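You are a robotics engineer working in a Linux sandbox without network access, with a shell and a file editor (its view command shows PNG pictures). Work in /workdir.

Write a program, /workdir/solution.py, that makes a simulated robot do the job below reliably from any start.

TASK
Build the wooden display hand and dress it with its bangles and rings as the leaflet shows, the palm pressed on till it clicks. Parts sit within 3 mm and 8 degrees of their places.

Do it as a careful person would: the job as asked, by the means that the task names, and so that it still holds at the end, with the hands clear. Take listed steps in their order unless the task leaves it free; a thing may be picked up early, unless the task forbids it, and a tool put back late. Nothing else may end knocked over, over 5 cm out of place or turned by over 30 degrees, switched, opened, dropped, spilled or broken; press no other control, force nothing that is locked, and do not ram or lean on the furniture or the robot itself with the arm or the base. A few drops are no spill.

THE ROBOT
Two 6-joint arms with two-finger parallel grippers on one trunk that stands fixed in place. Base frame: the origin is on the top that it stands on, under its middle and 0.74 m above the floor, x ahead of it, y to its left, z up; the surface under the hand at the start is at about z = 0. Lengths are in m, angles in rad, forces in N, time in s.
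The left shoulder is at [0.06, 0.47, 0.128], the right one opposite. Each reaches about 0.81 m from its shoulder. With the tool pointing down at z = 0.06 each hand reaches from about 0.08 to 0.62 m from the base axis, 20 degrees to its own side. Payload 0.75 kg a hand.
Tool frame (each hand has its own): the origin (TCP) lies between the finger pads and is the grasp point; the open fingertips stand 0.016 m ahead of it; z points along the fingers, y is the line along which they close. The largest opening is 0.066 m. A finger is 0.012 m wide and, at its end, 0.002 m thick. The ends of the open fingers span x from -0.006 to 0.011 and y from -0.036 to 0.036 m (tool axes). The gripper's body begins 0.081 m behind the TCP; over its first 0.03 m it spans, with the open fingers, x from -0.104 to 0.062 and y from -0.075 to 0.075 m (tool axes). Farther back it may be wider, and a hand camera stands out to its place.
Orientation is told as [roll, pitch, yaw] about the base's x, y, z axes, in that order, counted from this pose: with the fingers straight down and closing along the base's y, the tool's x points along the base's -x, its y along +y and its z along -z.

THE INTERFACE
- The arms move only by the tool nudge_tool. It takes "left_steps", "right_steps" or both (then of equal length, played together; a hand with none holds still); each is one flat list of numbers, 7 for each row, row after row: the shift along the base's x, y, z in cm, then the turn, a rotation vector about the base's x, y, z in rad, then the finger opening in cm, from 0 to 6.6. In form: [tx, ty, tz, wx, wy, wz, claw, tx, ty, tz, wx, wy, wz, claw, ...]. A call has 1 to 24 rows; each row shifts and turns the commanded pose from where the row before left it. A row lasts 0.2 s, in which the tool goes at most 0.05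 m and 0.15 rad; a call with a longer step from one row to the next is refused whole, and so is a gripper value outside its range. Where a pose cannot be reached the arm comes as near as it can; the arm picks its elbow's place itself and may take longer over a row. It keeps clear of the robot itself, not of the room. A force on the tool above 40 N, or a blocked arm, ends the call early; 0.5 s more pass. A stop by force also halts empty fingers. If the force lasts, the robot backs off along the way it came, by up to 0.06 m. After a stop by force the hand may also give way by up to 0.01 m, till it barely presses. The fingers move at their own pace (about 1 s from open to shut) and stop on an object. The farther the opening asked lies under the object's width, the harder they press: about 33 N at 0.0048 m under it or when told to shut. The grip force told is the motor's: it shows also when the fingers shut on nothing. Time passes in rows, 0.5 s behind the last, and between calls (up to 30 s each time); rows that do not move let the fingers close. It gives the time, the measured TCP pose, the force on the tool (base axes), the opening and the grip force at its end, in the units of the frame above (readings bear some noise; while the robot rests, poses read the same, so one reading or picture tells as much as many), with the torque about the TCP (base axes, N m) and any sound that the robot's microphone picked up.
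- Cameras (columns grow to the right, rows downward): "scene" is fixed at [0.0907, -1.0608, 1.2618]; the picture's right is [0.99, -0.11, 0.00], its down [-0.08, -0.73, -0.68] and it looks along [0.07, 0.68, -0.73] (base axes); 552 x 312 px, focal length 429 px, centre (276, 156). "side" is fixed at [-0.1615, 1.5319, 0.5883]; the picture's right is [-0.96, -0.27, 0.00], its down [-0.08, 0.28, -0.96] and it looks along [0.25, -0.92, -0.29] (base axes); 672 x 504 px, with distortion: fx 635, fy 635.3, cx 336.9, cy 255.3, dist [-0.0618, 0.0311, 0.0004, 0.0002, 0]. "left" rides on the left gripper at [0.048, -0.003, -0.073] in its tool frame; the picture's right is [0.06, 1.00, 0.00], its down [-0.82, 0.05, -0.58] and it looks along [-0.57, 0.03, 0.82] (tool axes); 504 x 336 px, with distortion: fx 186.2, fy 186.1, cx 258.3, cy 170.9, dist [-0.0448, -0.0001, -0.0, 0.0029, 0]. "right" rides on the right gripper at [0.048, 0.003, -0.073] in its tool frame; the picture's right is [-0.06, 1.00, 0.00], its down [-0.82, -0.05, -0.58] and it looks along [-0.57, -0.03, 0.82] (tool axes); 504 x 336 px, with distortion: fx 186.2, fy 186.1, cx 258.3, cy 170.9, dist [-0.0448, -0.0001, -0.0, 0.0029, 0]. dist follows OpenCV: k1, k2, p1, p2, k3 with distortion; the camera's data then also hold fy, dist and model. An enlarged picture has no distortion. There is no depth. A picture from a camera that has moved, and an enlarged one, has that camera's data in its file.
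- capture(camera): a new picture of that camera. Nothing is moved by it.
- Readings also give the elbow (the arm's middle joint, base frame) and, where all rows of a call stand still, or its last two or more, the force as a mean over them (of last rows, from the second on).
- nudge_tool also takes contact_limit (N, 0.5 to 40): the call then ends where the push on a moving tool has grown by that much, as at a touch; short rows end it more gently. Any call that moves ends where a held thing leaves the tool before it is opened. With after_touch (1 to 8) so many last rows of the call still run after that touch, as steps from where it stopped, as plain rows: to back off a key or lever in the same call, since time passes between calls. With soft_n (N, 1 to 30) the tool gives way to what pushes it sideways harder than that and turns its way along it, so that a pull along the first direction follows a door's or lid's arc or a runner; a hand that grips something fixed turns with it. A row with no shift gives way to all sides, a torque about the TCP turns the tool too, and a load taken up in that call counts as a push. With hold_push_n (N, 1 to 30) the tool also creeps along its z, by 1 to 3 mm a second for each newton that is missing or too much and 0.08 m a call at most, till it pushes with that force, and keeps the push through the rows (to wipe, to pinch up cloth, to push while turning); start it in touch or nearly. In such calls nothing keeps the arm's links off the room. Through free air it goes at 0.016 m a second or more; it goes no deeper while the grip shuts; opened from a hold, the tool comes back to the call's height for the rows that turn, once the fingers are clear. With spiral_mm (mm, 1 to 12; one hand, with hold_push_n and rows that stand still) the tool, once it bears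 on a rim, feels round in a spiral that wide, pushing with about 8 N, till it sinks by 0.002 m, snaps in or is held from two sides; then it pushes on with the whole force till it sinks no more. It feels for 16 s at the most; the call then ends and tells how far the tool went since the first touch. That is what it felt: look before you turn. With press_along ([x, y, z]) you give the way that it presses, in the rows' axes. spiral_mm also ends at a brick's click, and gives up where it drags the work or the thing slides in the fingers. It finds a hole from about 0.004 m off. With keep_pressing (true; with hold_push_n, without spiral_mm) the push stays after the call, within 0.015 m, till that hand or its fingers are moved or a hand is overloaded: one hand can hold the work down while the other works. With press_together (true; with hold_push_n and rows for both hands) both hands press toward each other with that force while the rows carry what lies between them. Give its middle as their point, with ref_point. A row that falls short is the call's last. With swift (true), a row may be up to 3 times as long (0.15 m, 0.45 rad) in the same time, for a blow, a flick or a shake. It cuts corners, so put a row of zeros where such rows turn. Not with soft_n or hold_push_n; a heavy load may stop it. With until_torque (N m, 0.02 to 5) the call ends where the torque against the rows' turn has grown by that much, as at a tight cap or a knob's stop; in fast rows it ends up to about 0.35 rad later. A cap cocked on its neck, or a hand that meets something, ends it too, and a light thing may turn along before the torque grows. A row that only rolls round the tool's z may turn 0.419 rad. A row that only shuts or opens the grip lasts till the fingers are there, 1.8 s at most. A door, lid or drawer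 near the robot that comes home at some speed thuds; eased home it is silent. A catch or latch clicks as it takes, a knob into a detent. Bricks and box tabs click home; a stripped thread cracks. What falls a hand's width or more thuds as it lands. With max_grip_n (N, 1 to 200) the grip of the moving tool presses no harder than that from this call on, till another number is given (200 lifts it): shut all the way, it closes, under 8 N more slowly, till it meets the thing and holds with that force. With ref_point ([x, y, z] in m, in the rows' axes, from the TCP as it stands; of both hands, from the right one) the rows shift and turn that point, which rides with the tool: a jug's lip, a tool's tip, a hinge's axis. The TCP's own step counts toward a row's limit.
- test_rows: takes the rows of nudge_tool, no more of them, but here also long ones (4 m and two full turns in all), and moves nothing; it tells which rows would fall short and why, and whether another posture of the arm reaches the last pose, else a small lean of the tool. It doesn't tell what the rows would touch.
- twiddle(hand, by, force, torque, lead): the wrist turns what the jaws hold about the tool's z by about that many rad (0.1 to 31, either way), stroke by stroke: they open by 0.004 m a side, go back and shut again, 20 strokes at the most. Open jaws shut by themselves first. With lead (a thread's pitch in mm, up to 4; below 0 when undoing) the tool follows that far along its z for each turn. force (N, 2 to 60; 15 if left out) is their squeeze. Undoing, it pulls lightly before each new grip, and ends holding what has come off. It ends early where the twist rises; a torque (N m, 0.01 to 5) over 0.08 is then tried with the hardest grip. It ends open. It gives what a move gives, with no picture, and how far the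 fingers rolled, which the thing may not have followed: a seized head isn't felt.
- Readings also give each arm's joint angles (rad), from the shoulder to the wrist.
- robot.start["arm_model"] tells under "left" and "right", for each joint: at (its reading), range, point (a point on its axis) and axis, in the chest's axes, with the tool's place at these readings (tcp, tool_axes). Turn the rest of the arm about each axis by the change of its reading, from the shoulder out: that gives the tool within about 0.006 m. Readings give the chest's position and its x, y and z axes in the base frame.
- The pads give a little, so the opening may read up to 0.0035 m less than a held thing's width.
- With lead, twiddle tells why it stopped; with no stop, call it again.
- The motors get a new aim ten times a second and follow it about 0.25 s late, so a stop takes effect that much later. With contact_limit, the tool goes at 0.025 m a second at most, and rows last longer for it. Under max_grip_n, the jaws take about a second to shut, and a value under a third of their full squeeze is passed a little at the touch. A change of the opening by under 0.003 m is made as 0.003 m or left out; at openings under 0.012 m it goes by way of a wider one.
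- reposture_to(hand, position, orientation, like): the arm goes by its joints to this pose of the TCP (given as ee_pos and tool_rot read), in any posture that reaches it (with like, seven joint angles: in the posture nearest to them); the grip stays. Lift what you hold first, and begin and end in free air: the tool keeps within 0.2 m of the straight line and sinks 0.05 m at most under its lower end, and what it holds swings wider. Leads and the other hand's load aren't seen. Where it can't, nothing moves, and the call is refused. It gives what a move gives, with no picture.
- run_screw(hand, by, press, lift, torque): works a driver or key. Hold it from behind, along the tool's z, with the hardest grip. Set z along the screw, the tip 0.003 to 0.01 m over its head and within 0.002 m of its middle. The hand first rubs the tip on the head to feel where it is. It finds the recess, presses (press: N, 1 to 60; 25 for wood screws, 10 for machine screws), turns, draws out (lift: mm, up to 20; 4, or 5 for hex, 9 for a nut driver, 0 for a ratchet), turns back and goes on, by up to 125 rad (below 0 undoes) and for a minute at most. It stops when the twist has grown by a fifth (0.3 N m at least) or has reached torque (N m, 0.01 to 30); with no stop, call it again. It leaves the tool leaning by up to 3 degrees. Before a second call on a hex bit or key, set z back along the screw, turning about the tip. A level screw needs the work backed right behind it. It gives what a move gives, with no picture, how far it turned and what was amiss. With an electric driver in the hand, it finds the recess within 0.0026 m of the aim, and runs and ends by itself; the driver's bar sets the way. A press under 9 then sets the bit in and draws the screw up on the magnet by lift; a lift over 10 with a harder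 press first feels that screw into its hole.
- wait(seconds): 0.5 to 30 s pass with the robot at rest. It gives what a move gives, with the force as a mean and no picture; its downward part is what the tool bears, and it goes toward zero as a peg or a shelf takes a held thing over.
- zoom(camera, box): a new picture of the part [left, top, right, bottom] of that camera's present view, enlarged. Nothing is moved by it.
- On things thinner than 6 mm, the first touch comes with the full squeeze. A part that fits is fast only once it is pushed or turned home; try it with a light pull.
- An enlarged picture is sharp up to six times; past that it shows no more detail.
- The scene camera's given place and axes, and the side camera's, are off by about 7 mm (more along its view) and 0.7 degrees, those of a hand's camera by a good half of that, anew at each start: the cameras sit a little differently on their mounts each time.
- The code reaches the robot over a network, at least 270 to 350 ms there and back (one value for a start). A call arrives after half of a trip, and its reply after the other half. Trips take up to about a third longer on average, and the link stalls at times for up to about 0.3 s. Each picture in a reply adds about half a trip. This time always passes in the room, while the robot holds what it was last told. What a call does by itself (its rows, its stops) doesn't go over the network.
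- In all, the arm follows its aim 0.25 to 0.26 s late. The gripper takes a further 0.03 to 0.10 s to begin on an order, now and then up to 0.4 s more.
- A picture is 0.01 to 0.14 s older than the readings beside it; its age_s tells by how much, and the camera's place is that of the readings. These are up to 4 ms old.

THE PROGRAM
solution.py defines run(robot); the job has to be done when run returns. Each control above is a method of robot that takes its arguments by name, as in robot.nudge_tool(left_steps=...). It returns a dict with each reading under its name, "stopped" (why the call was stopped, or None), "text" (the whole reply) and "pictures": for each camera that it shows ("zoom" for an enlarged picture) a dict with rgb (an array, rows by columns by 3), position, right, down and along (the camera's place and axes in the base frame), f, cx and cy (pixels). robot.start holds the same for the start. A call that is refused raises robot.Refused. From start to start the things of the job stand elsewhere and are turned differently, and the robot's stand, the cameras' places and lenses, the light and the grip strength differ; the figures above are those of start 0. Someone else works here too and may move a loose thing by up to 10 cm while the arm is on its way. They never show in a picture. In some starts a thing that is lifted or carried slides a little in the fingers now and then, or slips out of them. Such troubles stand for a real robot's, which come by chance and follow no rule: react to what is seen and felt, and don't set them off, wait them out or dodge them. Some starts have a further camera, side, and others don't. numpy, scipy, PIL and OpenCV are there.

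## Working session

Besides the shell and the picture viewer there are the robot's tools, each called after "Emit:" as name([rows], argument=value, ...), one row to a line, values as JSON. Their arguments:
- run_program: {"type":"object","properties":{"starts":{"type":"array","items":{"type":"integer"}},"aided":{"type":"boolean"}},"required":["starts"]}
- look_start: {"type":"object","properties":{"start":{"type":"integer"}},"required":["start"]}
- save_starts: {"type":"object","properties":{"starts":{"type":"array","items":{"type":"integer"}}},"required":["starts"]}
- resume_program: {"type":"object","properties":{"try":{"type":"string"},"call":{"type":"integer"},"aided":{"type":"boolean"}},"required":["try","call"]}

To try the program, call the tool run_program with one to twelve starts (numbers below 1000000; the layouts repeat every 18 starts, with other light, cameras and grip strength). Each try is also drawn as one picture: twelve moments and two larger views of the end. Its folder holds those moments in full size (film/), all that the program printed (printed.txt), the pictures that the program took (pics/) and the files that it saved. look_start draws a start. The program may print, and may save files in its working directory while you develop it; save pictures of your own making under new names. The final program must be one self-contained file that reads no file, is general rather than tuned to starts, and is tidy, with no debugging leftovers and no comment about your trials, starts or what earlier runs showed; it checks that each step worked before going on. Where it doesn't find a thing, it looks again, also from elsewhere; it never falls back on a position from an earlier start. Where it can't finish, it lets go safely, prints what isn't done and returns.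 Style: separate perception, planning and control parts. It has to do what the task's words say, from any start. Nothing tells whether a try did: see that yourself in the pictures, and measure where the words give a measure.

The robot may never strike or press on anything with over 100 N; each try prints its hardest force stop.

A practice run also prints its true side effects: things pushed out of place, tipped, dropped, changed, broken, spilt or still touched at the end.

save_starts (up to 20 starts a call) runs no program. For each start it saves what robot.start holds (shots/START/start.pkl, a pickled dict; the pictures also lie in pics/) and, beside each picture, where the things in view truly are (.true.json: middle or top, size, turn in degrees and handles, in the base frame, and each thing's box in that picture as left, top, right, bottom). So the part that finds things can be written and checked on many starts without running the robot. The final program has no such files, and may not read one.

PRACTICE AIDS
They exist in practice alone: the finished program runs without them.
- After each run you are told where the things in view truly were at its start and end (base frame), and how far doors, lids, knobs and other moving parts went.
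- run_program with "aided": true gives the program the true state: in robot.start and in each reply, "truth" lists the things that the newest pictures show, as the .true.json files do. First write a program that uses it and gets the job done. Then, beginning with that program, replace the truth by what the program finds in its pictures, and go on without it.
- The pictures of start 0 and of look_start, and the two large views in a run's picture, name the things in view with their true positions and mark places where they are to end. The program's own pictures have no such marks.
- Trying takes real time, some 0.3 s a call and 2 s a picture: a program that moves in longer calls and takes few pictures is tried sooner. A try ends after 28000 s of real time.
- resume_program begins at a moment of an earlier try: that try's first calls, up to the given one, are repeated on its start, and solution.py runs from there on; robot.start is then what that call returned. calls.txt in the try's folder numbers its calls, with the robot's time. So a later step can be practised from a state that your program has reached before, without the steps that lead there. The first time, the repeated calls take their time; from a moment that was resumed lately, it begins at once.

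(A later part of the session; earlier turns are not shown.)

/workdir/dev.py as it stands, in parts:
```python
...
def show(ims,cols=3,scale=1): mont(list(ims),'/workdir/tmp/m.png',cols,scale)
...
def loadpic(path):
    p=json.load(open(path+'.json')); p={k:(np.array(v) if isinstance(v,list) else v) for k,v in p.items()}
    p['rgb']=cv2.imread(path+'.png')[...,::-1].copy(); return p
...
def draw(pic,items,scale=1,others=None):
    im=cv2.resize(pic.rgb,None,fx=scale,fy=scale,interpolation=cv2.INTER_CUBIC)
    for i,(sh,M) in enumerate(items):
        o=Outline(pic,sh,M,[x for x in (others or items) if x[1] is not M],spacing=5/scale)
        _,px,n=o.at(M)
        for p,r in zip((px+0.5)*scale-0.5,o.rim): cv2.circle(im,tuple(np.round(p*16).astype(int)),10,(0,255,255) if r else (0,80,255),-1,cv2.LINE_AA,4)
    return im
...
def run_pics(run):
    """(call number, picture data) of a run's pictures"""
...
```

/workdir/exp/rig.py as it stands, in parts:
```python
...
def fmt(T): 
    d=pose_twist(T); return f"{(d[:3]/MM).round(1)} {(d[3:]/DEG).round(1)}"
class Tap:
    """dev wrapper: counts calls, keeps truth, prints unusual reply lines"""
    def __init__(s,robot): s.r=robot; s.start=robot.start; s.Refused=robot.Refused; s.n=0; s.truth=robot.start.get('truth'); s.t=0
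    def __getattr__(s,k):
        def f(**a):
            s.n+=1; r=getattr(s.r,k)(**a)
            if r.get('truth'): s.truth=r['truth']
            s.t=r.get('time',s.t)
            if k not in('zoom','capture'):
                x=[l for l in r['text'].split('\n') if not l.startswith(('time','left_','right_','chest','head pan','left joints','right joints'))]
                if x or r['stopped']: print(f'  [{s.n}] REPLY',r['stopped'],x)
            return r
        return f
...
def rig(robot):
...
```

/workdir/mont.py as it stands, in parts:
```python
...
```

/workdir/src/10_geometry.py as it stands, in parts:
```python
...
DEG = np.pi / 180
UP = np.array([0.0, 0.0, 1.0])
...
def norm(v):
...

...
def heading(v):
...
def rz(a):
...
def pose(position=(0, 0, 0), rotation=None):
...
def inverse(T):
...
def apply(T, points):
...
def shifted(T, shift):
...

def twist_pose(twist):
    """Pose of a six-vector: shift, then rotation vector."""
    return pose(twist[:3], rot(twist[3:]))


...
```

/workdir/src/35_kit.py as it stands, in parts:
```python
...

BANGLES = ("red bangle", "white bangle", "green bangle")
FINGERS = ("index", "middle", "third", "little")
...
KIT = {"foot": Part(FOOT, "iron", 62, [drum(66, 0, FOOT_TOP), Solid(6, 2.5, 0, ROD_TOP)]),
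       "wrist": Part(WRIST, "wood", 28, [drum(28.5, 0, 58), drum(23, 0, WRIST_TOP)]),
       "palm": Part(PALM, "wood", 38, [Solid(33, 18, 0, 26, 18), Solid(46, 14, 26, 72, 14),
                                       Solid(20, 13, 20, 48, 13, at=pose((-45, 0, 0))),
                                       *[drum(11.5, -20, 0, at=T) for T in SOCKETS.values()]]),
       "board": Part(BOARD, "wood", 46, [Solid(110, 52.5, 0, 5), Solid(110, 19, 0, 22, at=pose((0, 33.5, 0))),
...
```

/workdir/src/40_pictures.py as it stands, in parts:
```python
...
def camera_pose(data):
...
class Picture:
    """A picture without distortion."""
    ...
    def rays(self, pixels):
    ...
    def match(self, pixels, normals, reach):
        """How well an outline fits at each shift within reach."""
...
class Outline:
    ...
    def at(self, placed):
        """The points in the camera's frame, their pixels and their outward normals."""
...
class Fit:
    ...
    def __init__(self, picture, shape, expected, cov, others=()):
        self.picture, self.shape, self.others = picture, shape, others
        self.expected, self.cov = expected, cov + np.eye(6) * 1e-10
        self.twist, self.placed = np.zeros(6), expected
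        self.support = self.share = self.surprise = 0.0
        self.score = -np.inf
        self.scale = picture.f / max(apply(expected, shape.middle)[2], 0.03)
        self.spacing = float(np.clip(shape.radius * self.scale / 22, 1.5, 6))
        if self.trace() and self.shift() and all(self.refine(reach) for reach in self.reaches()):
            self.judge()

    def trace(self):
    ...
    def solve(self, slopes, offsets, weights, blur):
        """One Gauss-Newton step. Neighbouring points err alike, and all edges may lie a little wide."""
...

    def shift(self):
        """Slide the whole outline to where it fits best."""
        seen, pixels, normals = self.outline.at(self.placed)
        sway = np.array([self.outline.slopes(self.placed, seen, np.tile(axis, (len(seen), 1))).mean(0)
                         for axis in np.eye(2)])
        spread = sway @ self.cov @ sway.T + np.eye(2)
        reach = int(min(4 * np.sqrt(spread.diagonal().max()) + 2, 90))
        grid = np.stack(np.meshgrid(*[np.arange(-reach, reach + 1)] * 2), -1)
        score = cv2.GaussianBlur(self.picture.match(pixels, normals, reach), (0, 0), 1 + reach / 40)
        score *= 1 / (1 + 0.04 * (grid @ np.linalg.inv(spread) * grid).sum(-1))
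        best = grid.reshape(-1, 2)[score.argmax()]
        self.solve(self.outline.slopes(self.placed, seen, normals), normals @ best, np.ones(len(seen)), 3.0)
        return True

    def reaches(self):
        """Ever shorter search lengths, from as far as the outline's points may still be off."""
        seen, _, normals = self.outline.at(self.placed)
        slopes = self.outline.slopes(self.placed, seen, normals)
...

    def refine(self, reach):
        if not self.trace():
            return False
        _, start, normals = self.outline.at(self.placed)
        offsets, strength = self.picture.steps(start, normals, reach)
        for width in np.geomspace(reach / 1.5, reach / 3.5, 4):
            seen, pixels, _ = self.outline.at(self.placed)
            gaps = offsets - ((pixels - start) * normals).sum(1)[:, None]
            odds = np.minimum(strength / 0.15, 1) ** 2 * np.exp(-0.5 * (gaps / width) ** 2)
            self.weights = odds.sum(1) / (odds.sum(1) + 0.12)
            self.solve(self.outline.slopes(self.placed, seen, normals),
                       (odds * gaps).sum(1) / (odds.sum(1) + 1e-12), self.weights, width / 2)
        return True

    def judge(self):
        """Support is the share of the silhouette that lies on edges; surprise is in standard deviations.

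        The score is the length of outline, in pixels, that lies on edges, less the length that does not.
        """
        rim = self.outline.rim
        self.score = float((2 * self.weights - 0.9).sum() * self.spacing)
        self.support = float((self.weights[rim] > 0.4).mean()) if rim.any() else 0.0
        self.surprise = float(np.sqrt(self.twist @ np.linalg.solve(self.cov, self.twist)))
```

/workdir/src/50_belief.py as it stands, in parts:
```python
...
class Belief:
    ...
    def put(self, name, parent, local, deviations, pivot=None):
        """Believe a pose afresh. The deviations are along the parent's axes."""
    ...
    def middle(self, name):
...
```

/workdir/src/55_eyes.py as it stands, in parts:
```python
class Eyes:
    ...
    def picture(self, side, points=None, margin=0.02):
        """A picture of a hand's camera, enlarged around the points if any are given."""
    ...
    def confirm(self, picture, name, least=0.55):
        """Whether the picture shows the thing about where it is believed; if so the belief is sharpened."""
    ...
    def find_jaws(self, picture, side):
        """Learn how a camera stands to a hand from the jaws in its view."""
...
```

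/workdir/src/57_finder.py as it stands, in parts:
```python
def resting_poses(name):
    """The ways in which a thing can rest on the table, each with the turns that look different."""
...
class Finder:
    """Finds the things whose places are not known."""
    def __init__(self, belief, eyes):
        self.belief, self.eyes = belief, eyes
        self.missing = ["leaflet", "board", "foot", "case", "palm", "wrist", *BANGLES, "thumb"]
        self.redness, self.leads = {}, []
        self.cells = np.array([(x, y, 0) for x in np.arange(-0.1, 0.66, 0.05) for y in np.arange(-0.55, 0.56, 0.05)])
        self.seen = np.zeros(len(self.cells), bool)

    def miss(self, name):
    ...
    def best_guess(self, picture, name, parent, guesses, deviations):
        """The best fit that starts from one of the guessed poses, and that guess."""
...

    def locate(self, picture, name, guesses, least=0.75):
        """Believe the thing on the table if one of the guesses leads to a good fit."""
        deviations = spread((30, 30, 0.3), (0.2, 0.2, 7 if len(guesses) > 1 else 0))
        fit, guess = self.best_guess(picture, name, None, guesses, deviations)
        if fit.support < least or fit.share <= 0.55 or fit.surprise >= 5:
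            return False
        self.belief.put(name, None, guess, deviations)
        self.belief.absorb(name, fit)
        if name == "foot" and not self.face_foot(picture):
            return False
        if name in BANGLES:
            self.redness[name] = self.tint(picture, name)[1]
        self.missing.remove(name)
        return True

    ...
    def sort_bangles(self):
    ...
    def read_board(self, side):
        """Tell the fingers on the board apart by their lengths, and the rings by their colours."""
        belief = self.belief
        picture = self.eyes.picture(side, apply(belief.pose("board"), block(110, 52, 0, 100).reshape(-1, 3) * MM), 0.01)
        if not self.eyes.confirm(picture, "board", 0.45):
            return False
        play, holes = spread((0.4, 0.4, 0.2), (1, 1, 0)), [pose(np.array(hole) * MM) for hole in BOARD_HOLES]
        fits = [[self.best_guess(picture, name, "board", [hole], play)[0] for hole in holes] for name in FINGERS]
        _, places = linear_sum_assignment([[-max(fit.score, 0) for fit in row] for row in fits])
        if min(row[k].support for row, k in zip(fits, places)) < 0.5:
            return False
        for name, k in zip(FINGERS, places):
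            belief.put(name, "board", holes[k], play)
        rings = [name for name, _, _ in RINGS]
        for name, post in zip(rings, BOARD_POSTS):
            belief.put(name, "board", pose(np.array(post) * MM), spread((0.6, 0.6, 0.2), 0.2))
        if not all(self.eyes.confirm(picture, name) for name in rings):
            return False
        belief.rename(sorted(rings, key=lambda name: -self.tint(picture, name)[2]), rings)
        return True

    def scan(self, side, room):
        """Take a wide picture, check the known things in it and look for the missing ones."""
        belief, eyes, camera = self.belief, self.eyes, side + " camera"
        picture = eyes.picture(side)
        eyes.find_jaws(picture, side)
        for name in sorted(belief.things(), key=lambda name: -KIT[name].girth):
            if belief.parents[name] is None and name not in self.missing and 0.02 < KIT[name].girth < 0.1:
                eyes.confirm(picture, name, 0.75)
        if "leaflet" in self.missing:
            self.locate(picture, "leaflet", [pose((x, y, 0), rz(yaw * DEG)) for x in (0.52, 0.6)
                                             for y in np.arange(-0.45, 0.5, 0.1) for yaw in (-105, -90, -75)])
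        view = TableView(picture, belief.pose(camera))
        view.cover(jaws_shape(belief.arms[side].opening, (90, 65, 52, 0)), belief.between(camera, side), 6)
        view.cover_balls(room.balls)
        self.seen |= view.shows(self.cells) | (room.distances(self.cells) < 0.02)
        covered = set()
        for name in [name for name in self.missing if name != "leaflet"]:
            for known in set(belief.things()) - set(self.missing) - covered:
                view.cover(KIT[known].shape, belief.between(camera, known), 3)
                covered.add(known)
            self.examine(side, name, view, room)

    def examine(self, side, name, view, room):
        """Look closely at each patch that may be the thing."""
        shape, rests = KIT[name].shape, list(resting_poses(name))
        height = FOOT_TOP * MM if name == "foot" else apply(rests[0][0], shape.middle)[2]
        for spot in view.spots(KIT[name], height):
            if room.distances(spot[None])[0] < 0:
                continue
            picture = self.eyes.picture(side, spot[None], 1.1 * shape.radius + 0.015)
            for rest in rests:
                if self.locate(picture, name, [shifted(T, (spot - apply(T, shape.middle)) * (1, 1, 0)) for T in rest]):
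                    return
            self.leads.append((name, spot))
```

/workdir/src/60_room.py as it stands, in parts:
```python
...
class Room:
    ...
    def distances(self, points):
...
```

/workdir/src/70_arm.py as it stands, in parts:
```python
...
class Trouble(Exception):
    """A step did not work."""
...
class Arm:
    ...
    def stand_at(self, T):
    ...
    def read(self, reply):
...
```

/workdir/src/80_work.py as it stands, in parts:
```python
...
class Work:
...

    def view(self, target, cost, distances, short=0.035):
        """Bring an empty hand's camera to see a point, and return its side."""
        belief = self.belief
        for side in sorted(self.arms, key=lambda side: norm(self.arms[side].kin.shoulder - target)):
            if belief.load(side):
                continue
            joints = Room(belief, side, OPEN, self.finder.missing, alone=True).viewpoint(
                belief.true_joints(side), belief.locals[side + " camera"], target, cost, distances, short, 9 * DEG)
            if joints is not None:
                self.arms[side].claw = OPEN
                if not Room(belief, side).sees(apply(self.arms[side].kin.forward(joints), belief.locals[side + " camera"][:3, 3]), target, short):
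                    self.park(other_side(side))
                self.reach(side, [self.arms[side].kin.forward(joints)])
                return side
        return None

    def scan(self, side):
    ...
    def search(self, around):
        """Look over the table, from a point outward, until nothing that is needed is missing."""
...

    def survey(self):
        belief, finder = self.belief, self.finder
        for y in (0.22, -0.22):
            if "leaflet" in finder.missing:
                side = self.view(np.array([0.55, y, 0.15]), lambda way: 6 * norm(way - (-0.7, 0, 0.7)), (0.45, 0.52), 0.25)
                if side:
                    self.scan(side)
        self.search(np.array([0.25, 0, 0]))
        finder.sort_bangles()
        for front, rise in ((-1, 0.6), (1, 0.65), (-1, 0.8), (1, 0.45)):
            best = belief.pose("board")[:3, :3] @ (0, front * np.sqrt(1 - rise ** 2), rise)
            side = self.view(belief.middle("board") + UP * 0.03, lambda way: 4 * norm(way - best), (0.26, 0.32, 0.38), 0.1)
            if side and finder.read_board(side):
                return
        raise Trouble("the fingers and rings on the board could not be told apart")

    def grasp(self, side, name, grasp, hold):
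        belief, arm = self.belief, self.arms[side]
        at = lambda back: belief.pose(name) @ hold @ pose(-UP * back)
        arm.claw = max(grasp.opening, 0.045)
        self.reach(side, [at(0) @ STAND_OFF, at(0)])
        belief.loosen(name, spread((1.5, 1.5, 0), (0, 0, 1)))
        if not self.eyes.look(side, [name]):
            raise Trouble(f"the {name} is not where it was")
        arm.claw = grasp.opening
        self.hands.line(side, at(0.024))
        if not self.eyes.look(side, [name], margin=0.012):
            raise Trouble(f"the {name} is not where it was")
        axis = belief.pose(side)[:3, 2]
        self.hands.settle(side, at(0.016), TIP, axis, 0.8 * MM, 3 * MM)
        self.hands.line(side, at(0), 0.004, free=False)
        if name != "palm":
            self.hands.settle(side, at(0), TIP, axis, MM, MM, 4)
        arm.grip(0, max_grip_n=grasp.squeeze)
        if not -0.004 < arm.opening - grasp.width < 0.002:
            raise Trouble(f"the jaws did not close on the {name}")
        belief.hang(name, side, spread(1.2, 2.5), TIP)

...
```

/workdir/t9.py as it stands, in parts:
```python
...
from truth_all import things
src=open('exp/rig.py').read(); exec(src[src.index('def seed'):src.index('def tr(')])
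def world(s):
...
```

Emit:
run_program(starts=[3,13], aided=true)

```text
start 3: the program ran to its end; ended at 63 s after 42 calls; force stops 0; side effects: none; picture: runs/017_start3/film.png
truly, at the start (base frame, m): display foot middle [0.137, 0.081, 0.06], turned -85.0 degrees; wooden wrist middle [0.009, -0.197, 0.038], turned -32.0 degrees; resin bangle middle [0.122, -0.268, 0.008], turned 136.0 degrees; resin bangle middle [0.294, 0.079, 0.008], turned 52.0 degrees; resin bangle middle [0.248, -0.265, 0.008], turned -51.0 degrees; wooden thumb middle [0.0, 0.23, 0.032], turned 144.0 degrees; medium wooden finger middle [0.325, 0.372, 0.049], turned -119.0 degrees; long wooden finger middle [0.284, 0.297, 0.056], turned -119.0 degrees; medium wooden finger middle [0.243, 0.221, 0.049], turned -119.0 degrees; short wooden finger middle [0.305, 0.334, 0.041], turned -119.0 degrees; band ring middle [0.232, 0.325, 0.023], turned -119.0 degrees; band ring middle [0.199, 0.264, 0.023], turned -119.0 degrees; band ring middle [0.266, 0.386, 0.023], turned -119.0 degrees; wooden palm middle [0.14, -0.067, 0.015], turned 163.0 degrees; peg board middle [0.255, 0.313, 0.012], turned -119.0 degrees; necklace case middle [0.56, -0.39, 0.053], turned -87.0 degrees
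truly, at the end (base frame, m): display foot middle [0.137, 0.081, 0.06], turned -85.0 degrees; wooden wrist middle [0.009, -0.197, 0.038], turned -32.0 degrees; resin bangle middle [0.122, -0.268, 0.008], turned 136.0 degrees; resin bangle middle [0.294, 0.079, 0.008], turned 52.0 degrees; resin bangle middle [0.248, -0.265, 0.008], turned -51.0 degrees; wooden thumb middle [0.0, 0.23, 0.032], turned 144.0 degrees; medium wooden finger middle [0.325, 0.372, 0.049], turned -119.0 degrees; long wooden finger middle [0.284, 0.297, 0.056], turned -119.0 degrees; medium wooden finger middle [0.243, 0.221, 0.049], turned -119.0 degrees; short wooden finger middle [0.305, 0.334, 0.041], turned -119.0 degrees; band ring middle [0.232, 0.325, 0.023], turned -119.0 degrees; band ring middle [0.199, 0.264, 0.023], turned -119.0 degrees; band ring middle [0.266, 0.386, 0.023], turned -119.0 degrees; wooden palm middle [0.14, -0.067, 0.015], turned 163.0 degrees; peg board middle [0.255, 0.313, 0.012], turned -119.0 degrees; leaflet middle [0.501, 0.254, 0.133], turned -99.0 degrees
 22.2] [   0.8    1.9 -118.5] 0.0s
    [42] GUESS little x1 sup 0.94 sh 0.84 sur 0.6 score 79 at [306.8 335.   21.6] [   0.3    0.4 -118.6] 0.0s
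    [42] GUESS little x1 sup 0.55 sh 0.85 sur 1.8 score -2 at [286.3 296.9  21.2] [   0.9   -1.3 -118.7] 0.0s
    [42] GUESS little x1 sup 0.13 sh 0.84 sur 2.6 score -76 at [266.  259.3  21.9] [  -0.9    1.2 -118.6] 0.0s
    [42] GUESS little x1 sup 0.71 sh 0.85 sur 0.7 score 22 at [244.8 221.5  21.1] [  -0.2   -0.1 -118.7] 0.0s
    [42] l gold ring: ok sup 1.00 sh 0.54 sur 1.3 d [-0.6 -0.3 -0.2] -> [-70.6 -25.9  17.9] [ 0.   0.1 -0. ]
    [42] l silver ring: ok sup 0.88 sh 0.91 sur 0.6 d [-0.3  0.1 -0.1] -> [ -0.3 -25.5  18. ] [0. 0. 0.]
    [42] l blue ring: ok sup 0.90 sh 0.91 sur 0.5 d [ 0.  -0.1 -0.1] -> [ 70.  -25.7  18. ] [0. 0. 0.]
                                                                                                                                                                                                                                                                                                                                                                                                                                                                                                                                                                                                                                                                                                                                                                                                                                                                                                                                                                                                                                                                                                                                                                                                                                                                                                                                                                                                                                                                                                                                                            
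 leaf 27/-0 boar 2/0 red  4 whit 3 thum 319 palm 3/-0 gree 5 case 5 wris 4 foot 2/-0 inde 2 midd 2 thir 3 litt 2 gold 3 silv 2 blue 2 cpu 11 {'r': -0.35, 'w': -0.1, 'g': 0.41} [86, 0, -86, -43, 0, 70, -70]

start 13: the program ran to its end; ended at 125 s after 94 calls; force stops 0; side effects: none; picture: runs/017_start13/film.png
truly, at the start (base frame, m): display foot middle [0.219, -0.151, 0.06], turned 1.0 degrees; wooden wrist middle [0.404, -0.333, 0.038], turned 21.0 degrees; resin bangle middle [0.286, -0.348, 0.008], turned 167.0 degrees; resin bangle middle [0.426, -0.04, 0.008], turned 63.0 degrees; resin bangle middle [0.413, -0.438, 0.008], turned 59.0 degrees; wooden thumb middle [0.256, 0.3, 0.009], turned 168.0 degrees; medium wooden finger middle [0.24, 0.243, 0.049], turned -102.0 degrees; long wooden finger middle [0.222, 0.159, 0.056], turned -102.0 degrees; medium wooden finger middle [0.205, 0.074, 0.049], turned -102.0 degrees; short wooden finger middle [0.231, 0.201, 0.041], turned -102.0 degrees; band ring middle [0.165, 0.17, 0.023], turned -102.0 degrees; band ring middle [0.151, 0.102, 0.023], turned -102.0 degrees; band ring middle [0.179, 0.239, 0.023], turned -102.0 degrees; wooden palm middle [0.437, -0.21, 0.015], turned -169.0 degrees; leaflet middle [0.566, 0.247, 0.133], turned -80.0 degrees; peg board middle [0.19, 0.165, 0.012], turned -102.0 degrees
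truly, at the end (base frame, m): display foot middle [0.219, -0.151, 0.06], turned 1.0 degrees; wooden wrist middle [0.404, -0.333, 0.038], turned 21.0 degrees; resin bangle middle [0.286, -0.348, 0.008], turned 167.0 degrees; resin bangle middle [0.426, -0.04, 0.008], turned 63.0 degrees; resin bangle middle [0.413, -0.438, 0.008], turned 59.0 degrees; wooden thumb middle [0.256, 0.3, 0.009], turned 168.0 degrees; medium wooden finger middle [0.24, 0.243, 0.049], turned -102.0 degrees; long wooden finger middle [0.222, 0.159, 0.056], turned -102.0 degrees; medium wooden finger middle [0.205, 0.074, 0.049], turned -102.0 degrees; short wooden finger middle [0.231, 0.201, 0.041], turned -102.0 degrees; band ring middle [0.165, 0.17, 0.023], turned -102.0 degrees; band ring middle [0.151, 0.102, 0.023], turned -102.0 degrees; band ring middle [0.179, 0.239, 0.023], turned -102.0 degrees; wooden palm middle [0.437, -0.21, 0.015], turned -169.0 degrees; peg board middle [0.19, 0.165, 0.012], turned -102.0 degrees; leaflet middle [0.566, 0.247, 0.133], turned -80.0 degrees
1 -104.8] 0.0s
    [94] GUESS little x1 sup 0.91 sh 0.88 sur 5.1 score 83 at [267.2 214.6  22.4] [   3.9    1.6 -104.8] 0.0s
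    [94] GUESS little x1 sup 0.70 sh 0.90 sur 6.8 score 27 at [255.1 173.   21.9] [   5.6   -3.3 -104.8] 0.0s
    [94] GUESS little x1 sup 0.08 sh 0.89 sur 1.6 score -101 at [245.3 133.3  22.1] [   0.5    0.2 -104.9] 0.0s
    [94] GUESS little x1 sup 0.81 sh 0.87 sur 5.5 score 45 at [232.5  90.5  22.1] [   2.7    4.3 -104.8] 0.0s
    [94] l gold ring: ok sup 0.93 sh 0.91 sur 4.2 d [ 2.4 -0.3 -0.6] -> [-67.8 -25.9  17.9] [0.1 0.1 0. ]
    [94] l silver ring: ok sup 0.98 sh 0.93 sur 5.1 d [ 3.1 -0.6 -0.1] -> [  2.8 -26.1  18. ] [-0.   0.1  0. ]
    [94] l blue ring: ok sup 0.94 sh 0.91 sur 3.7 d [ 1.9 -1.2 -0.3] -> [ 71.7 -26.7  17.9] [-0.   0.1 -0. ]
                                                                                                                                                                                                                                                                                                                                                                                                                                                                                                                                                                                                                                                                                                                                                                                                                                                                                                                                                                                                                                                                                                                                                                                                                                                                                                                                                                                                                                                                                                                                                            
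 leaf 85/-9 boar 36/-3 red  460 whit 526 gree 486 thum 62 palm 12/-2 wris 8 foot 11/-2 inde 31 midd 35 thir 38 litt 36 gold 34 silv 31 blue 38 cpu 21 {'r': -0.01, 'w': -0.01, 'g': -0.0} [86, 0, -86, -43, 2, 71, -68]
```

```bash
cd /workdir && grep -E "GUESS (thumb|leaf)" runs/017_start3/printed.txt | cut -c1-150; echo; grep -E "GUESS|: (ok|NO)|^(True|False)" runs/017_start13/printed.txt | head -40 | cut -c1-135
```

```text
    [6] GUESS leaflet x60 sup 0.83 sh 0.68 sur 2.3 score 348 at [502.8 257.  -16.4] [ -1.5   5.2 -98.1] 0.7s
    [15] GUESS thumb x1 sup 0.00 sh 0.11 sur 0.0 score -inf at [369.3 249.2  13.3] [-0.  -0.4 -0.6] 0.0s
    [15] GUESS thumb x24 sup 0.37 sh 0.58 sur 4.1 score -26 at [349.1 187.2   9.9] [67.5 71.9 71.9] 0.4s
    [16] GUESS thumb x1 sup 0.84 sh 0.81 sur 2.6 score 81 at [279.2 361.7  14.3] [-0.  -0.1 -0.8] 0.0s

True
True
    [6] GUESS leaflet x60 sup 0.81 sh 0.83 sur 1.6 score 301 at [577.9 307.5 -27.3] [ -3.8   2.  -92.8] 0.8s
    [7] GUESS thumb x1 sup 0.63 sh 1.00 sur 3.5 score 21 at [496.4 451.4  14.2] [ 3.7  1.  -1.1] 0.1s
    [7] GUESS thumb x24 sup 0.73 sh 0.80 sur 1.0 score 61 at [520.5 471.2   9.6] [ 79.7 -48.  -47.3] 0.3s
    [10] GUESS board x24 sup 0.75 sh 1.00 sur 1.3 score 603 at [237.1 197.6   6.8] [   0.9    0.4 -104. ] 0.5s
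    [11] GUESS foot x1 sup 0.55 sh 1.00 sur 2.7 score -8 at [ 246.6 -124.1   -3.1] [ 0.5  0.4 -3.3] 0.1s
    [12] GUESS wrist x1 sup 0.21 sh 0.88 sur 3.0 score -284 at [ 468.6 -180.4   -7.8] [ 0.9 -0.1 -0.7] 0.1s
    [12] GUESS wrist x24 sup 0.37 sh 0.75 sur 1.0 score -15 at [ 440.5 -196.7   27.2] [ 33.6 107.3 107.7] 0.4s
    [13] GUESS wrist x1 sup 0.15 sh 0.74 sur 1.5 score -207 at [291.4 279.4  -0.7] [ 0.   0.2 -0.6] 0.1s
    [13] GUESS wrist x24 sup 0.31 sh 0.86 sur 1.1 score -119 at [325.7 288.   28.4] [ 45.8 -96.9 -97.4] 0.4s
    [14] GUESS red bangle x1 sup 0.62 sh 0.67 sur 1.7 score 45 at [616.7 117.5   3.6] [ 0.2 -0.6  1.2] 0.1s
    [15] GUESS red bangle x1 sup 0.96 sh 1.00 sur 7.9 score 607 at [ 308.7 -332.5  -22.5] [ 2.9 -2.   1.6] 0.0s
    [16] GUESS red bangle x1 sup 0.86 sh 1.00 sur 6.2 score 577 at [464.8 -32.4   2.6] [ 1.8 -2.1  1.9] 0.1s
    [17] GUESS white bangle x1 sup 0.65 sh 0.67 sur 1.6 score 54 at [617.  117.7   3.4] [ 0.2 -0.6  1.1] 0.0s
    [18] GUESS white bangle x1 sup 0.96 sh 1.00 sur 7.8 score 614 at [ 308.7 -332.6  -22.6] [ 2.9 -2.   1.5] 0.1s
    [19] GUESS white bangle x1 sup 0.88 sh 1.00 sur 6.2 score 579 at [464.7 -32.3   2.8] [ 1.8 -2.2  2. ] 0.1s
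    [20] GUESS green bangle x1 sup 0.64 sh 0.67 sur 1.6 score 51 at [617.5 117.7   3.2] [ 0.3 -0.6  0.9] 0.1s
    [21] GUESS green bangle x1 sup 0.79 sh 1.00 sur 5.6 score 323 at [ 306.4 -328.1  -18.7] [ 2.3 -1.   0.6] 0.1s
    [22] GUESS green bangle x1 sup 0.87 sh 1.00 sur 6.3 score 581 at [464.9 -32.1   2.6] [ 1.8 -2.2  1.9] 0.1s
    [23] GUESS thumb x1 sup 0.27 sh 1.00 sur 1.2 score -134 at [ 228.7 -177.1   14.3] [-0.4  0.2 -0.8] 0.0s
    [23] GUESS thumb x24 sup 0.57 sh 1.00 sur 1.4 score -2 at [ 269.6 -183.4   11.1] [ 66.7 -73.6 -73. ] 0.3s
    [24] GUESS thumb x1 sup 0.67 sh 0.73 sur 2.6 score 51 at [301.7 204.3  11.6] [ 0.4  0.9 -3. ] 0.0s
    [24] GUESS thumb x24 sup 0.47 sh 0.66 sur 1.1 score -11 at [304.1 206.9   9.8] [45.6 98.  97.3] 0.3s
    [26] l board: NO sup 0.58 sh 0.99 sur 3.5 d [-3.4 13.1  5.3] -> [239.9 186.    0. ] [   0.     0.  -105.4]
    [27] GUESS foot x1 sup 0.72 sh 1.00 sur 4.8 score 188 at [ 251.7 -155.6    1.1] [ 1.  -2.7  0.6] 0.0s
    [28] GUESS red bangle x1 sup 1.00 sh 1.00 sur 5.1 score 444 at [ 309.7 -360.7   -3.1] [ 1.2 -2.9  0.9] 0.1s
    [29] GUESS red bangle x1 sup 0.86 sh 0.89 sur 6.4 score 382 at [464.8 -57.9  19.9] [ 1.2 -3.5  1.6] 0.0s
    [30] GUESS white bangle x1 sup 1.00 sh 1.00 sur 5.1 score 447 at [ 309.7 -360.6   -3.1] [ 1.2 -2.9  0.9] 0.1s
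    [31] GUESS white bangle x1 sup 0.84 sh 0.89 sur 6.2 score 377 at [465.  -58.   19.8] [ 1.1 -3.4  1.6] 0.1s
    [32] GUESS green bangle x1 sup 1.00 sh 1.00 sur 5.0 score 444 at [ 309.6 -360.6   -3. ] [ 1.1 -2.9  0.9] 0.1s
    [33] GUESS green bangle x1 sup 0.83 sh 0.87 sur 6.2 score 360 at [465.  -58.   19.7] [ 1.1 -3.4  1.6] 0.1s
    [34] GUESS thumb x1 sup 0.39 sh 1.00 sur 2.9 score -55 at [ 190.4 -166.     3.5] [ 1.2 -0.7 -0.6] 0.0s
    [34] GUESS thumb x24 sup 0.48 sh 1.00 sur 1.0 score -17 at [ 248.1 -224.2    6.1] [ 51.7 -91.  -91.8] 0.3s
    [35] GUESS thumb x1 sup 0.59 sh 0.93 sur 1.5 score 35 at [175.4 106.9  13.3] [ 0.5 -0.1  0.2] 0.0s
    [35] GUESS thumb x24 sup 0.52 sh 0.79 sur 1.5 score -10 at [196.4 101.9  10. ] [79.3 50.9 50.7] 0.4s
    [36] GUESS thumb x1 sup 0.31 sh 1.00 sur 3.0 score -98 at [234.4  58.9  14.2] [-1.7  0.9 -0.6] 0.1s
    [36] GUESS thumb x24 sup 0.62 sh 0.55 sur 1.2 score 26 at [240.4  81.    8.4] [ 52.6 -90.2 -90.7] 0.4s
    [38] r board: ok sup 0.97 sh 0.64 sur 1.7 d [ 30.1 -25.6 -29.2] -> [240.7 185.9   0. ] [   0.    -0.  -104.6]
    [39] GUESS foot x1 sup 0.98 sh 1.00 sur 5.6 score 740 at [ 254.9 -139.1    4.2] [ 0.4 -3.3 -0. ] 0.0s
```

```bash
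cd /workdir && python3 mont.py 3 1 runs/017_start3/v0006.png runs/017_start13/v0006.png runs/017_start3/v0016.png runs/017_start13/v0010.png runs/017_start13/v0011.png runs/017_start3/v0042.png
```

```text
(no output)
```

View /workdir/tmp/m.png

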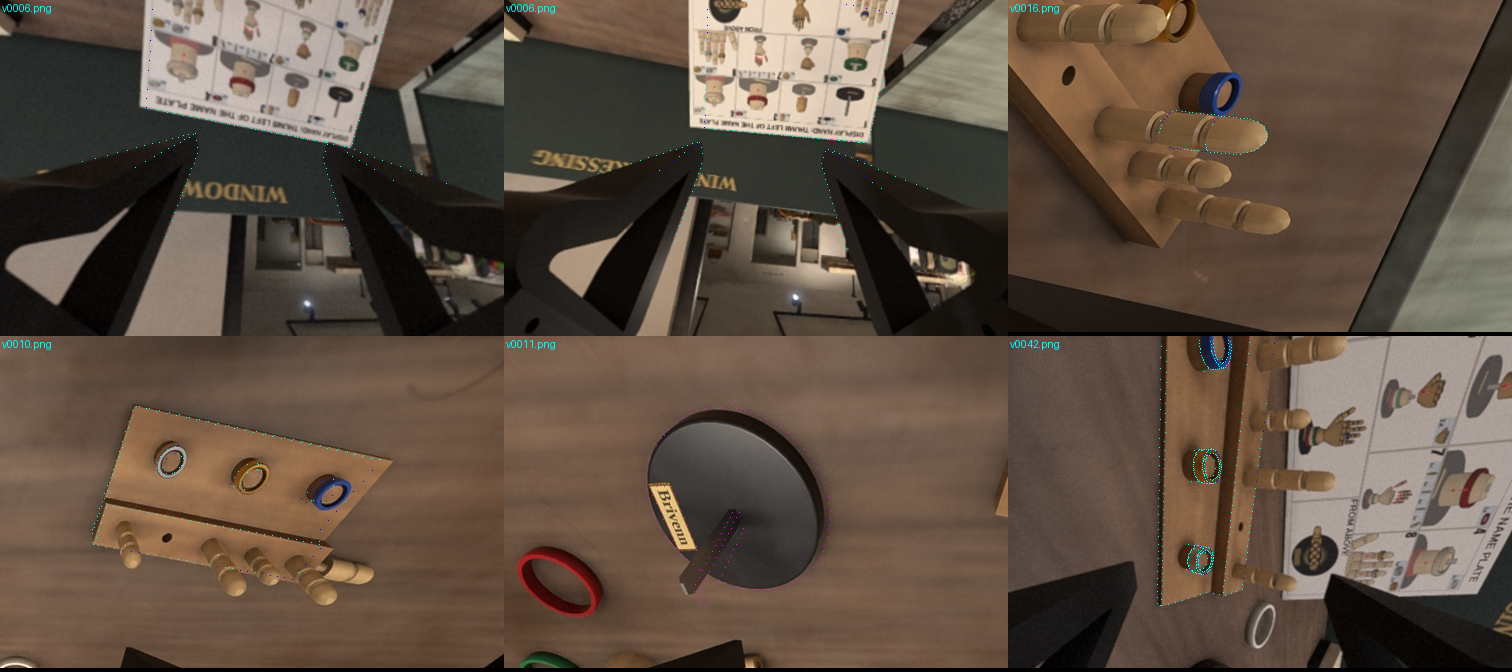

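```bash
cd /workdir && python3 - <<'EOF'
s=open('src/40_pictures.py').read()
a=s.index('    def shift(self):'); b=s.index('    def refine(')
s=s[:a]+'''    def shift(self):
        """Slide the whole outline to where it fits best. Returns how far its points may still be off."""
        seen, pixels, normals = self.outline.at(self.placed)
        slopes = self.outline.slopes(self.placed, seen, normals)
        sway = np.array([self.outline.slopes(self.placed, seen, np.tile(axis, (len(seen), 1))).mean(0)
                         for axis in np.eye(2)])
        spread = sway @ self.cov @ sway.T + np.eye(2)
        reach = int(min(4 * np.sqrt(spread.diagonal().max()) + 2, 90))
        grid = np.stack(np.meshgrid(*[np.arange(-reach, reach + 1)] * 2), -1)
        left = self.cov - self.cov @ sway.T @ np.linalg.solve(spread, sway @ self.cov)
        off = np.percentile(np.sqrt(np.abs((slopes @ left * slopes).sum(1))), 90)
        score = cv2.GaussianBlur(self.picture.match(pixels, normals, reach), (0, 0), 1 + reach / 40)
        score *= 1 / (1 + 0.04 * (grid @ np.linalg.inv(spread) * grid).sum(-1))
        self.solve(slopes, normals @ grid.reshape(-1, 2)[score.argmax()], np.ones(len(seen)), 3.0)
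        return off

'''+s[b:]
s=s.replace('''        if self.trace() and self.shift() and all(self.refine(reach) for reach in self.reaches()):
            self.judge()
''','''        if self.trace():
            off = self.shift()
            if all(self.refine(reach) for reach in (60, 36, 22, 13, 8, 4, 3) if reach <= max(4 * off, 8)):
                self.judge()
''')
open('src/40_pictures.py','w').write(s)
EOF
cat > t23.py <<'EOF'
from t9 import *
import re
src=open('exp/rig.py').read(); exec(src[src.index('def fmt'):src.index('class Tap')])
ims=[]
for run,s,cases in (('017_start3',3,[(6,'leaflet',None)]),('017_start13',13,[(6,'leaflet',None),(10,'board',.011),(11,'foot',.02),(15,'red bangle',.007),(27,'foot',.02)])):
    files=dict(run_pics(run))
    for n,name,h in cases:
        B,E=world(s); F=Finder(B,E); d=loadpic(files[n]); side='left'
        E.find_jaws(Picture(E.lenses[side],side+' camera'),side)
        B.arms[side].stand_at(camera_pose(d)@inverse(E.mounts[side])); p=Picture(d,side+' camera')
        if h is None: G=[pose((x, y, 0), rz(yaw * DEG)) for x in (0.52, 0.6) for y in np.arange(-0.45, 0.5, 0.1) for yaw in (-105, -90, -75)]
        else:
            C=B.pose(p.camera); r=C[:3,:3]@np.r_[p.rays(p.size/2),1]; spot=C[:3,3]+r*(h-C[2,3])/r[2]
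            G=[shifted(T,(spot-apply(T,KIT[name].shape.middle))*(1,1,0)) for T in next(resting_poses(name))]
        t=time.time(); f,g=F.best_guess(p,name,None,G,spread((30,30,.3),(.2,.2,7 if len(G)>1 else 0)))
        print(n,name,'%.2f %.2f %.1f'%(f.support,f.share,f.surprise),fmt(B.pose(p.camera)@f.placed),'%.1fs'%(time.time()-t)); ims.append(draw(p,[(KIT[name].shape,f.placed)]))
show(ims,3,0.8)
EOF
python3 t23.py
```

```text
6 leaflet 1.00 0.70 3.6 [495.5 250.  -13. ] [ -0.3   6.  -95.7] 1.2s
6 leaflet 0.94 0.74 4.2 [545.1 281.2 -23. ] [ -1.7   5.8 -85.2] 1.1s
10 board 0.93 0.89 2.3 [205.7 198.2   4.7] [   3.8    3.6 -104.9] 1.1s
11 foot 0.99 1.00 2.5 [ 215.4 -119.5  -19.4] [ 4.3  1.2 -1.6] 0.1s
15 red bangle 0.79 1.00 2.2 [ 268.1 -313.7  -29. ] [2.7 2.6 0.2] 0.1s
27 foot 0.39 0.88 3.5 [189.8 -98.   54. ] [-5.8 -4.9  2.4] 0.1s
```

View /workdir/tmp/m.png

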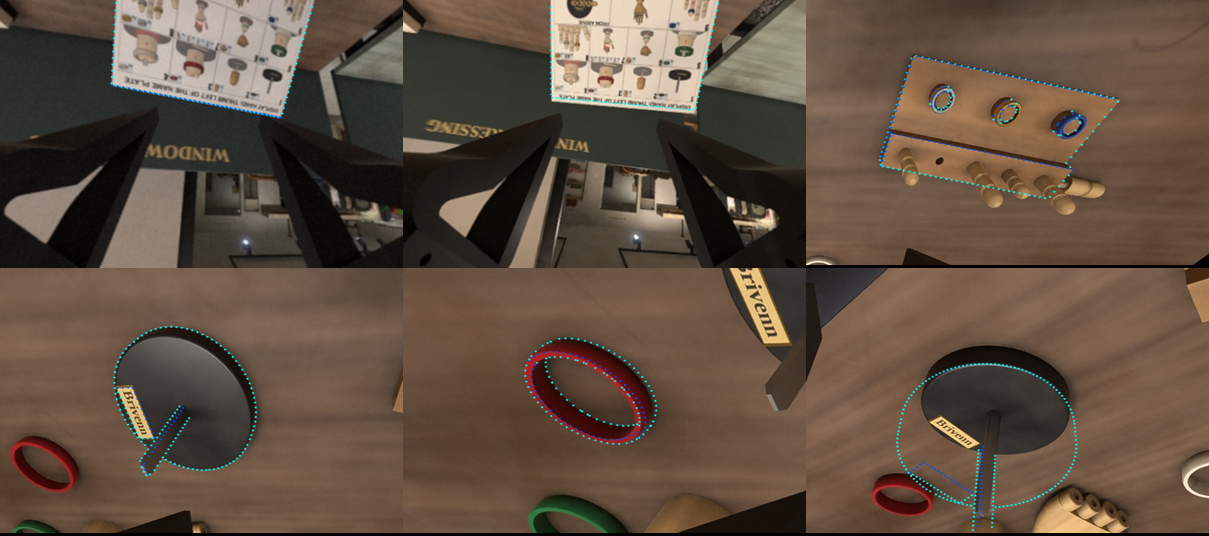

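```bash
cd /workdir && python3 - <<'EOF'
s=open('src/40_pictures.py').read()
s=s.replace('''        if self.trace():
            off = self.shift()
            if all(self.refine(reach) for reach in (60, 36, 22, 13, 8, 4, 3) if reach <= max(4 * off, 8)):
                self.judge()
''','''        if self.trace():
            self.descend(self.shift())

    def descend(self, off):
        """Close in on the edges; while that fails, begin again with a longer search."""
        start, reaches = copy(self), (60, 36, 22, 13, 8, 4, 3)
        for first in (8, 13, 22, 60):
            if self.support > 0.93 or first > max(4 * off, 8):
                break
            trial = copy(start)
            if all(trial.refine(reach) for reach in reaches if reach <= first) and trial.judge() > self.score:
                vars(self).update(vars(trial))
''')
s=s.replace('''        self.surprise = float(np.sqrt(self.twist @ np.linalg.solve(self.cov, self.twist)))
''','''        self.surprise = float(np.sqrt(self.twist @ np.linalg.solve(self.cov, self.twist)))
        return self.score
''')
open('src/40_pictures.py','w').write(s)
s=open('src/10_geometry.py').read()
s='from copy import copy\n\n'+s
open('src/10_geometry.py','w').write(s)

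s=open('src/57_finder.py').read()
s=s.replace('''["leaflet", "board", "foot", "case", "palm", "wrist", *BANGLES, "thumb"]''','''["leaflet", "foot", "board", "palm", "wrist", *BANGLES, "case"]''')
s=s.replace('def locate(self, picture, name, guesses, least=0.75):','def locate(self, picture, name, guesses):')
s=s.replace('''        fit, guess = self.best_guess(picture, name, None, guesses, deviations)
        if fit.support < least or''','''        if name in SCENERY:
            deviations = spread(30, (4, 4, 7))
        fit, guess = self.best_guess(picture, name, None, guesses, deviations)
        if fit.support < 0.85 or''')
s=s.replace('''        if name == "foot" and not self.face''','''        if name in SCENERY:
            self.belief.put(name, None, levelled(self.belief.pose(name)), deviations)
        if name == "foot" and not self.face''')
s=s.replace('''belief.parents[name] is None and name not in self.missing and 0.02 < KIT[name].girth < 0.1''','''belief.parents[name] is None and name not in (*self.missing, *SCENERY) and KIT[name].girth > 0.02''')
s=s.replace('eyes.confirm(picture, name, 0.75)','eyes.confirm(picture, name, 0.85)')
s=s.replace('''            if room.distances(spot[None])[0] < 0:''','''            if room.distances(spot[None])[0] < 0 or any(norm(spot - lead) < 1e-6 for _, lead in self.leads):''')
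s=s.replace('self.eyes.confirm(picture, "board", 0.45)','self.eyes.confirm(picture, "board", 0.7)').replace('< 0.5:\n            return False\n        for name, k','< 0.7:\n            return False\n        for name, k')
s=s.replace('''        if min(row[k].support''','''        places[[0, 2]] = np.sort(places[[0, 2]])
        if min(row[k].support''')
open('src/57_finder.py','w').write(s)
s=open('src/35_kit.py').read()
s=s.replace('BANGLES = (','SCENERY = ("leaflet", "case")\nBANGLES = (')
open('src/35_kit.py','w').write(s)
s=open('src/10_geometry.py').read()
s=s.replace('''def twist_pose(''','''def levelled(T):
    """The nearest pose that stands upright on the table."""
    return pose(T[:3, 3] * (1, 1, 0), rz(heading(T[:3, 0])))


def twist_pose(''')
open('src/10_geometry.py','w').write(s)

s=open('src/80_work.py').read()
a=s.index('    def survey(self):'); b=s.index('    def grasp(self')
s=s[:a]+'''    def survey(self):
        belief, finder = self.belief, self.finder
        for side in self.arms:
            self.scan(side)
        for y in (0.22, -0.22, 0.4):
            if "leaflet" in finder.missing:
                side = self.view(np.array([0.52, y, 0.1]), lambda way: 6 * norm(way - (-0.6, 0, 0.8)), (0.48, 0.54), 0.25, 15 * DEG)
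                if side:
                    self.scan(side)
        self.search(np.array([0.25, 0, 0]))
        finder.sort_bangles()
        for front, rise in ((-1, 0.6), (1, 0.65), (-1, 0.8), (1, 0.45)):
            best = belief.pose("board")[:3, :3] @ (0, front * np.sqrt(1 - rise ** 2), rise)
            side = self.view(belief.middle("board") + UP * 0.03, lambda way: 4 * norm(way - best), (0.32, 0.38), 0.1, 15 * DEG)
            if side and finder.read_board(side):
                break
        else:
            raise Trouble("the fingers and rings on the board could not be told apart")
        finder.miss("thumb")
        self.scan(side)
        self.search(belief.middle("board"))

'''+s[b:]
s=s.replace('def view(self, target, cost, distances, short=0.035):','def view(self, target, cost, distances, short=0.035, aside=9 * DEG):').replace('short, 9 * DEG)','short, aside)')
open('src/80_work.py','w').write(s)
s=open('src/57_finder.py').read()
a=s.index('        if "leaflet" in self.missing:'); b=s.index('        view = TableView')
blk=s[a:b]; 
open('src/57_finder.py','w').write(s)
EOF
python3 t23.py; ./build.sh exp/rig.py exp/e8.py
```

```text
6 leaflet 1.00 0.70 3.6 [495.5 250.  -13. ] [ -0.3   6.  -95.7] 2.3s
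6 leaflet 0.94 0.74 4.2 [545.1 281.2 -23. ] [ -1.7   5.8 -85.2] 1.9s
10 board 0.93 0.89 3.1 [205.7 198.3   4.5] [   3.8    3.8 -104.9] 2.0s
11 foot 0.99 1.00 2.5 [ 215.4 -119.5  -19.4] [ 4.4  1.2 -1.5] 0.1s
15 red bangle 0.79 1.00 2.2 [ 268.1 -313.7  -29. ] [2.7 2.6 0.2] 0.2s
27 foot 0.46 0.92 2.3 [ 213.2 -117.8   20.4] [-1.4 -5.1  0.7] 0.2s
```

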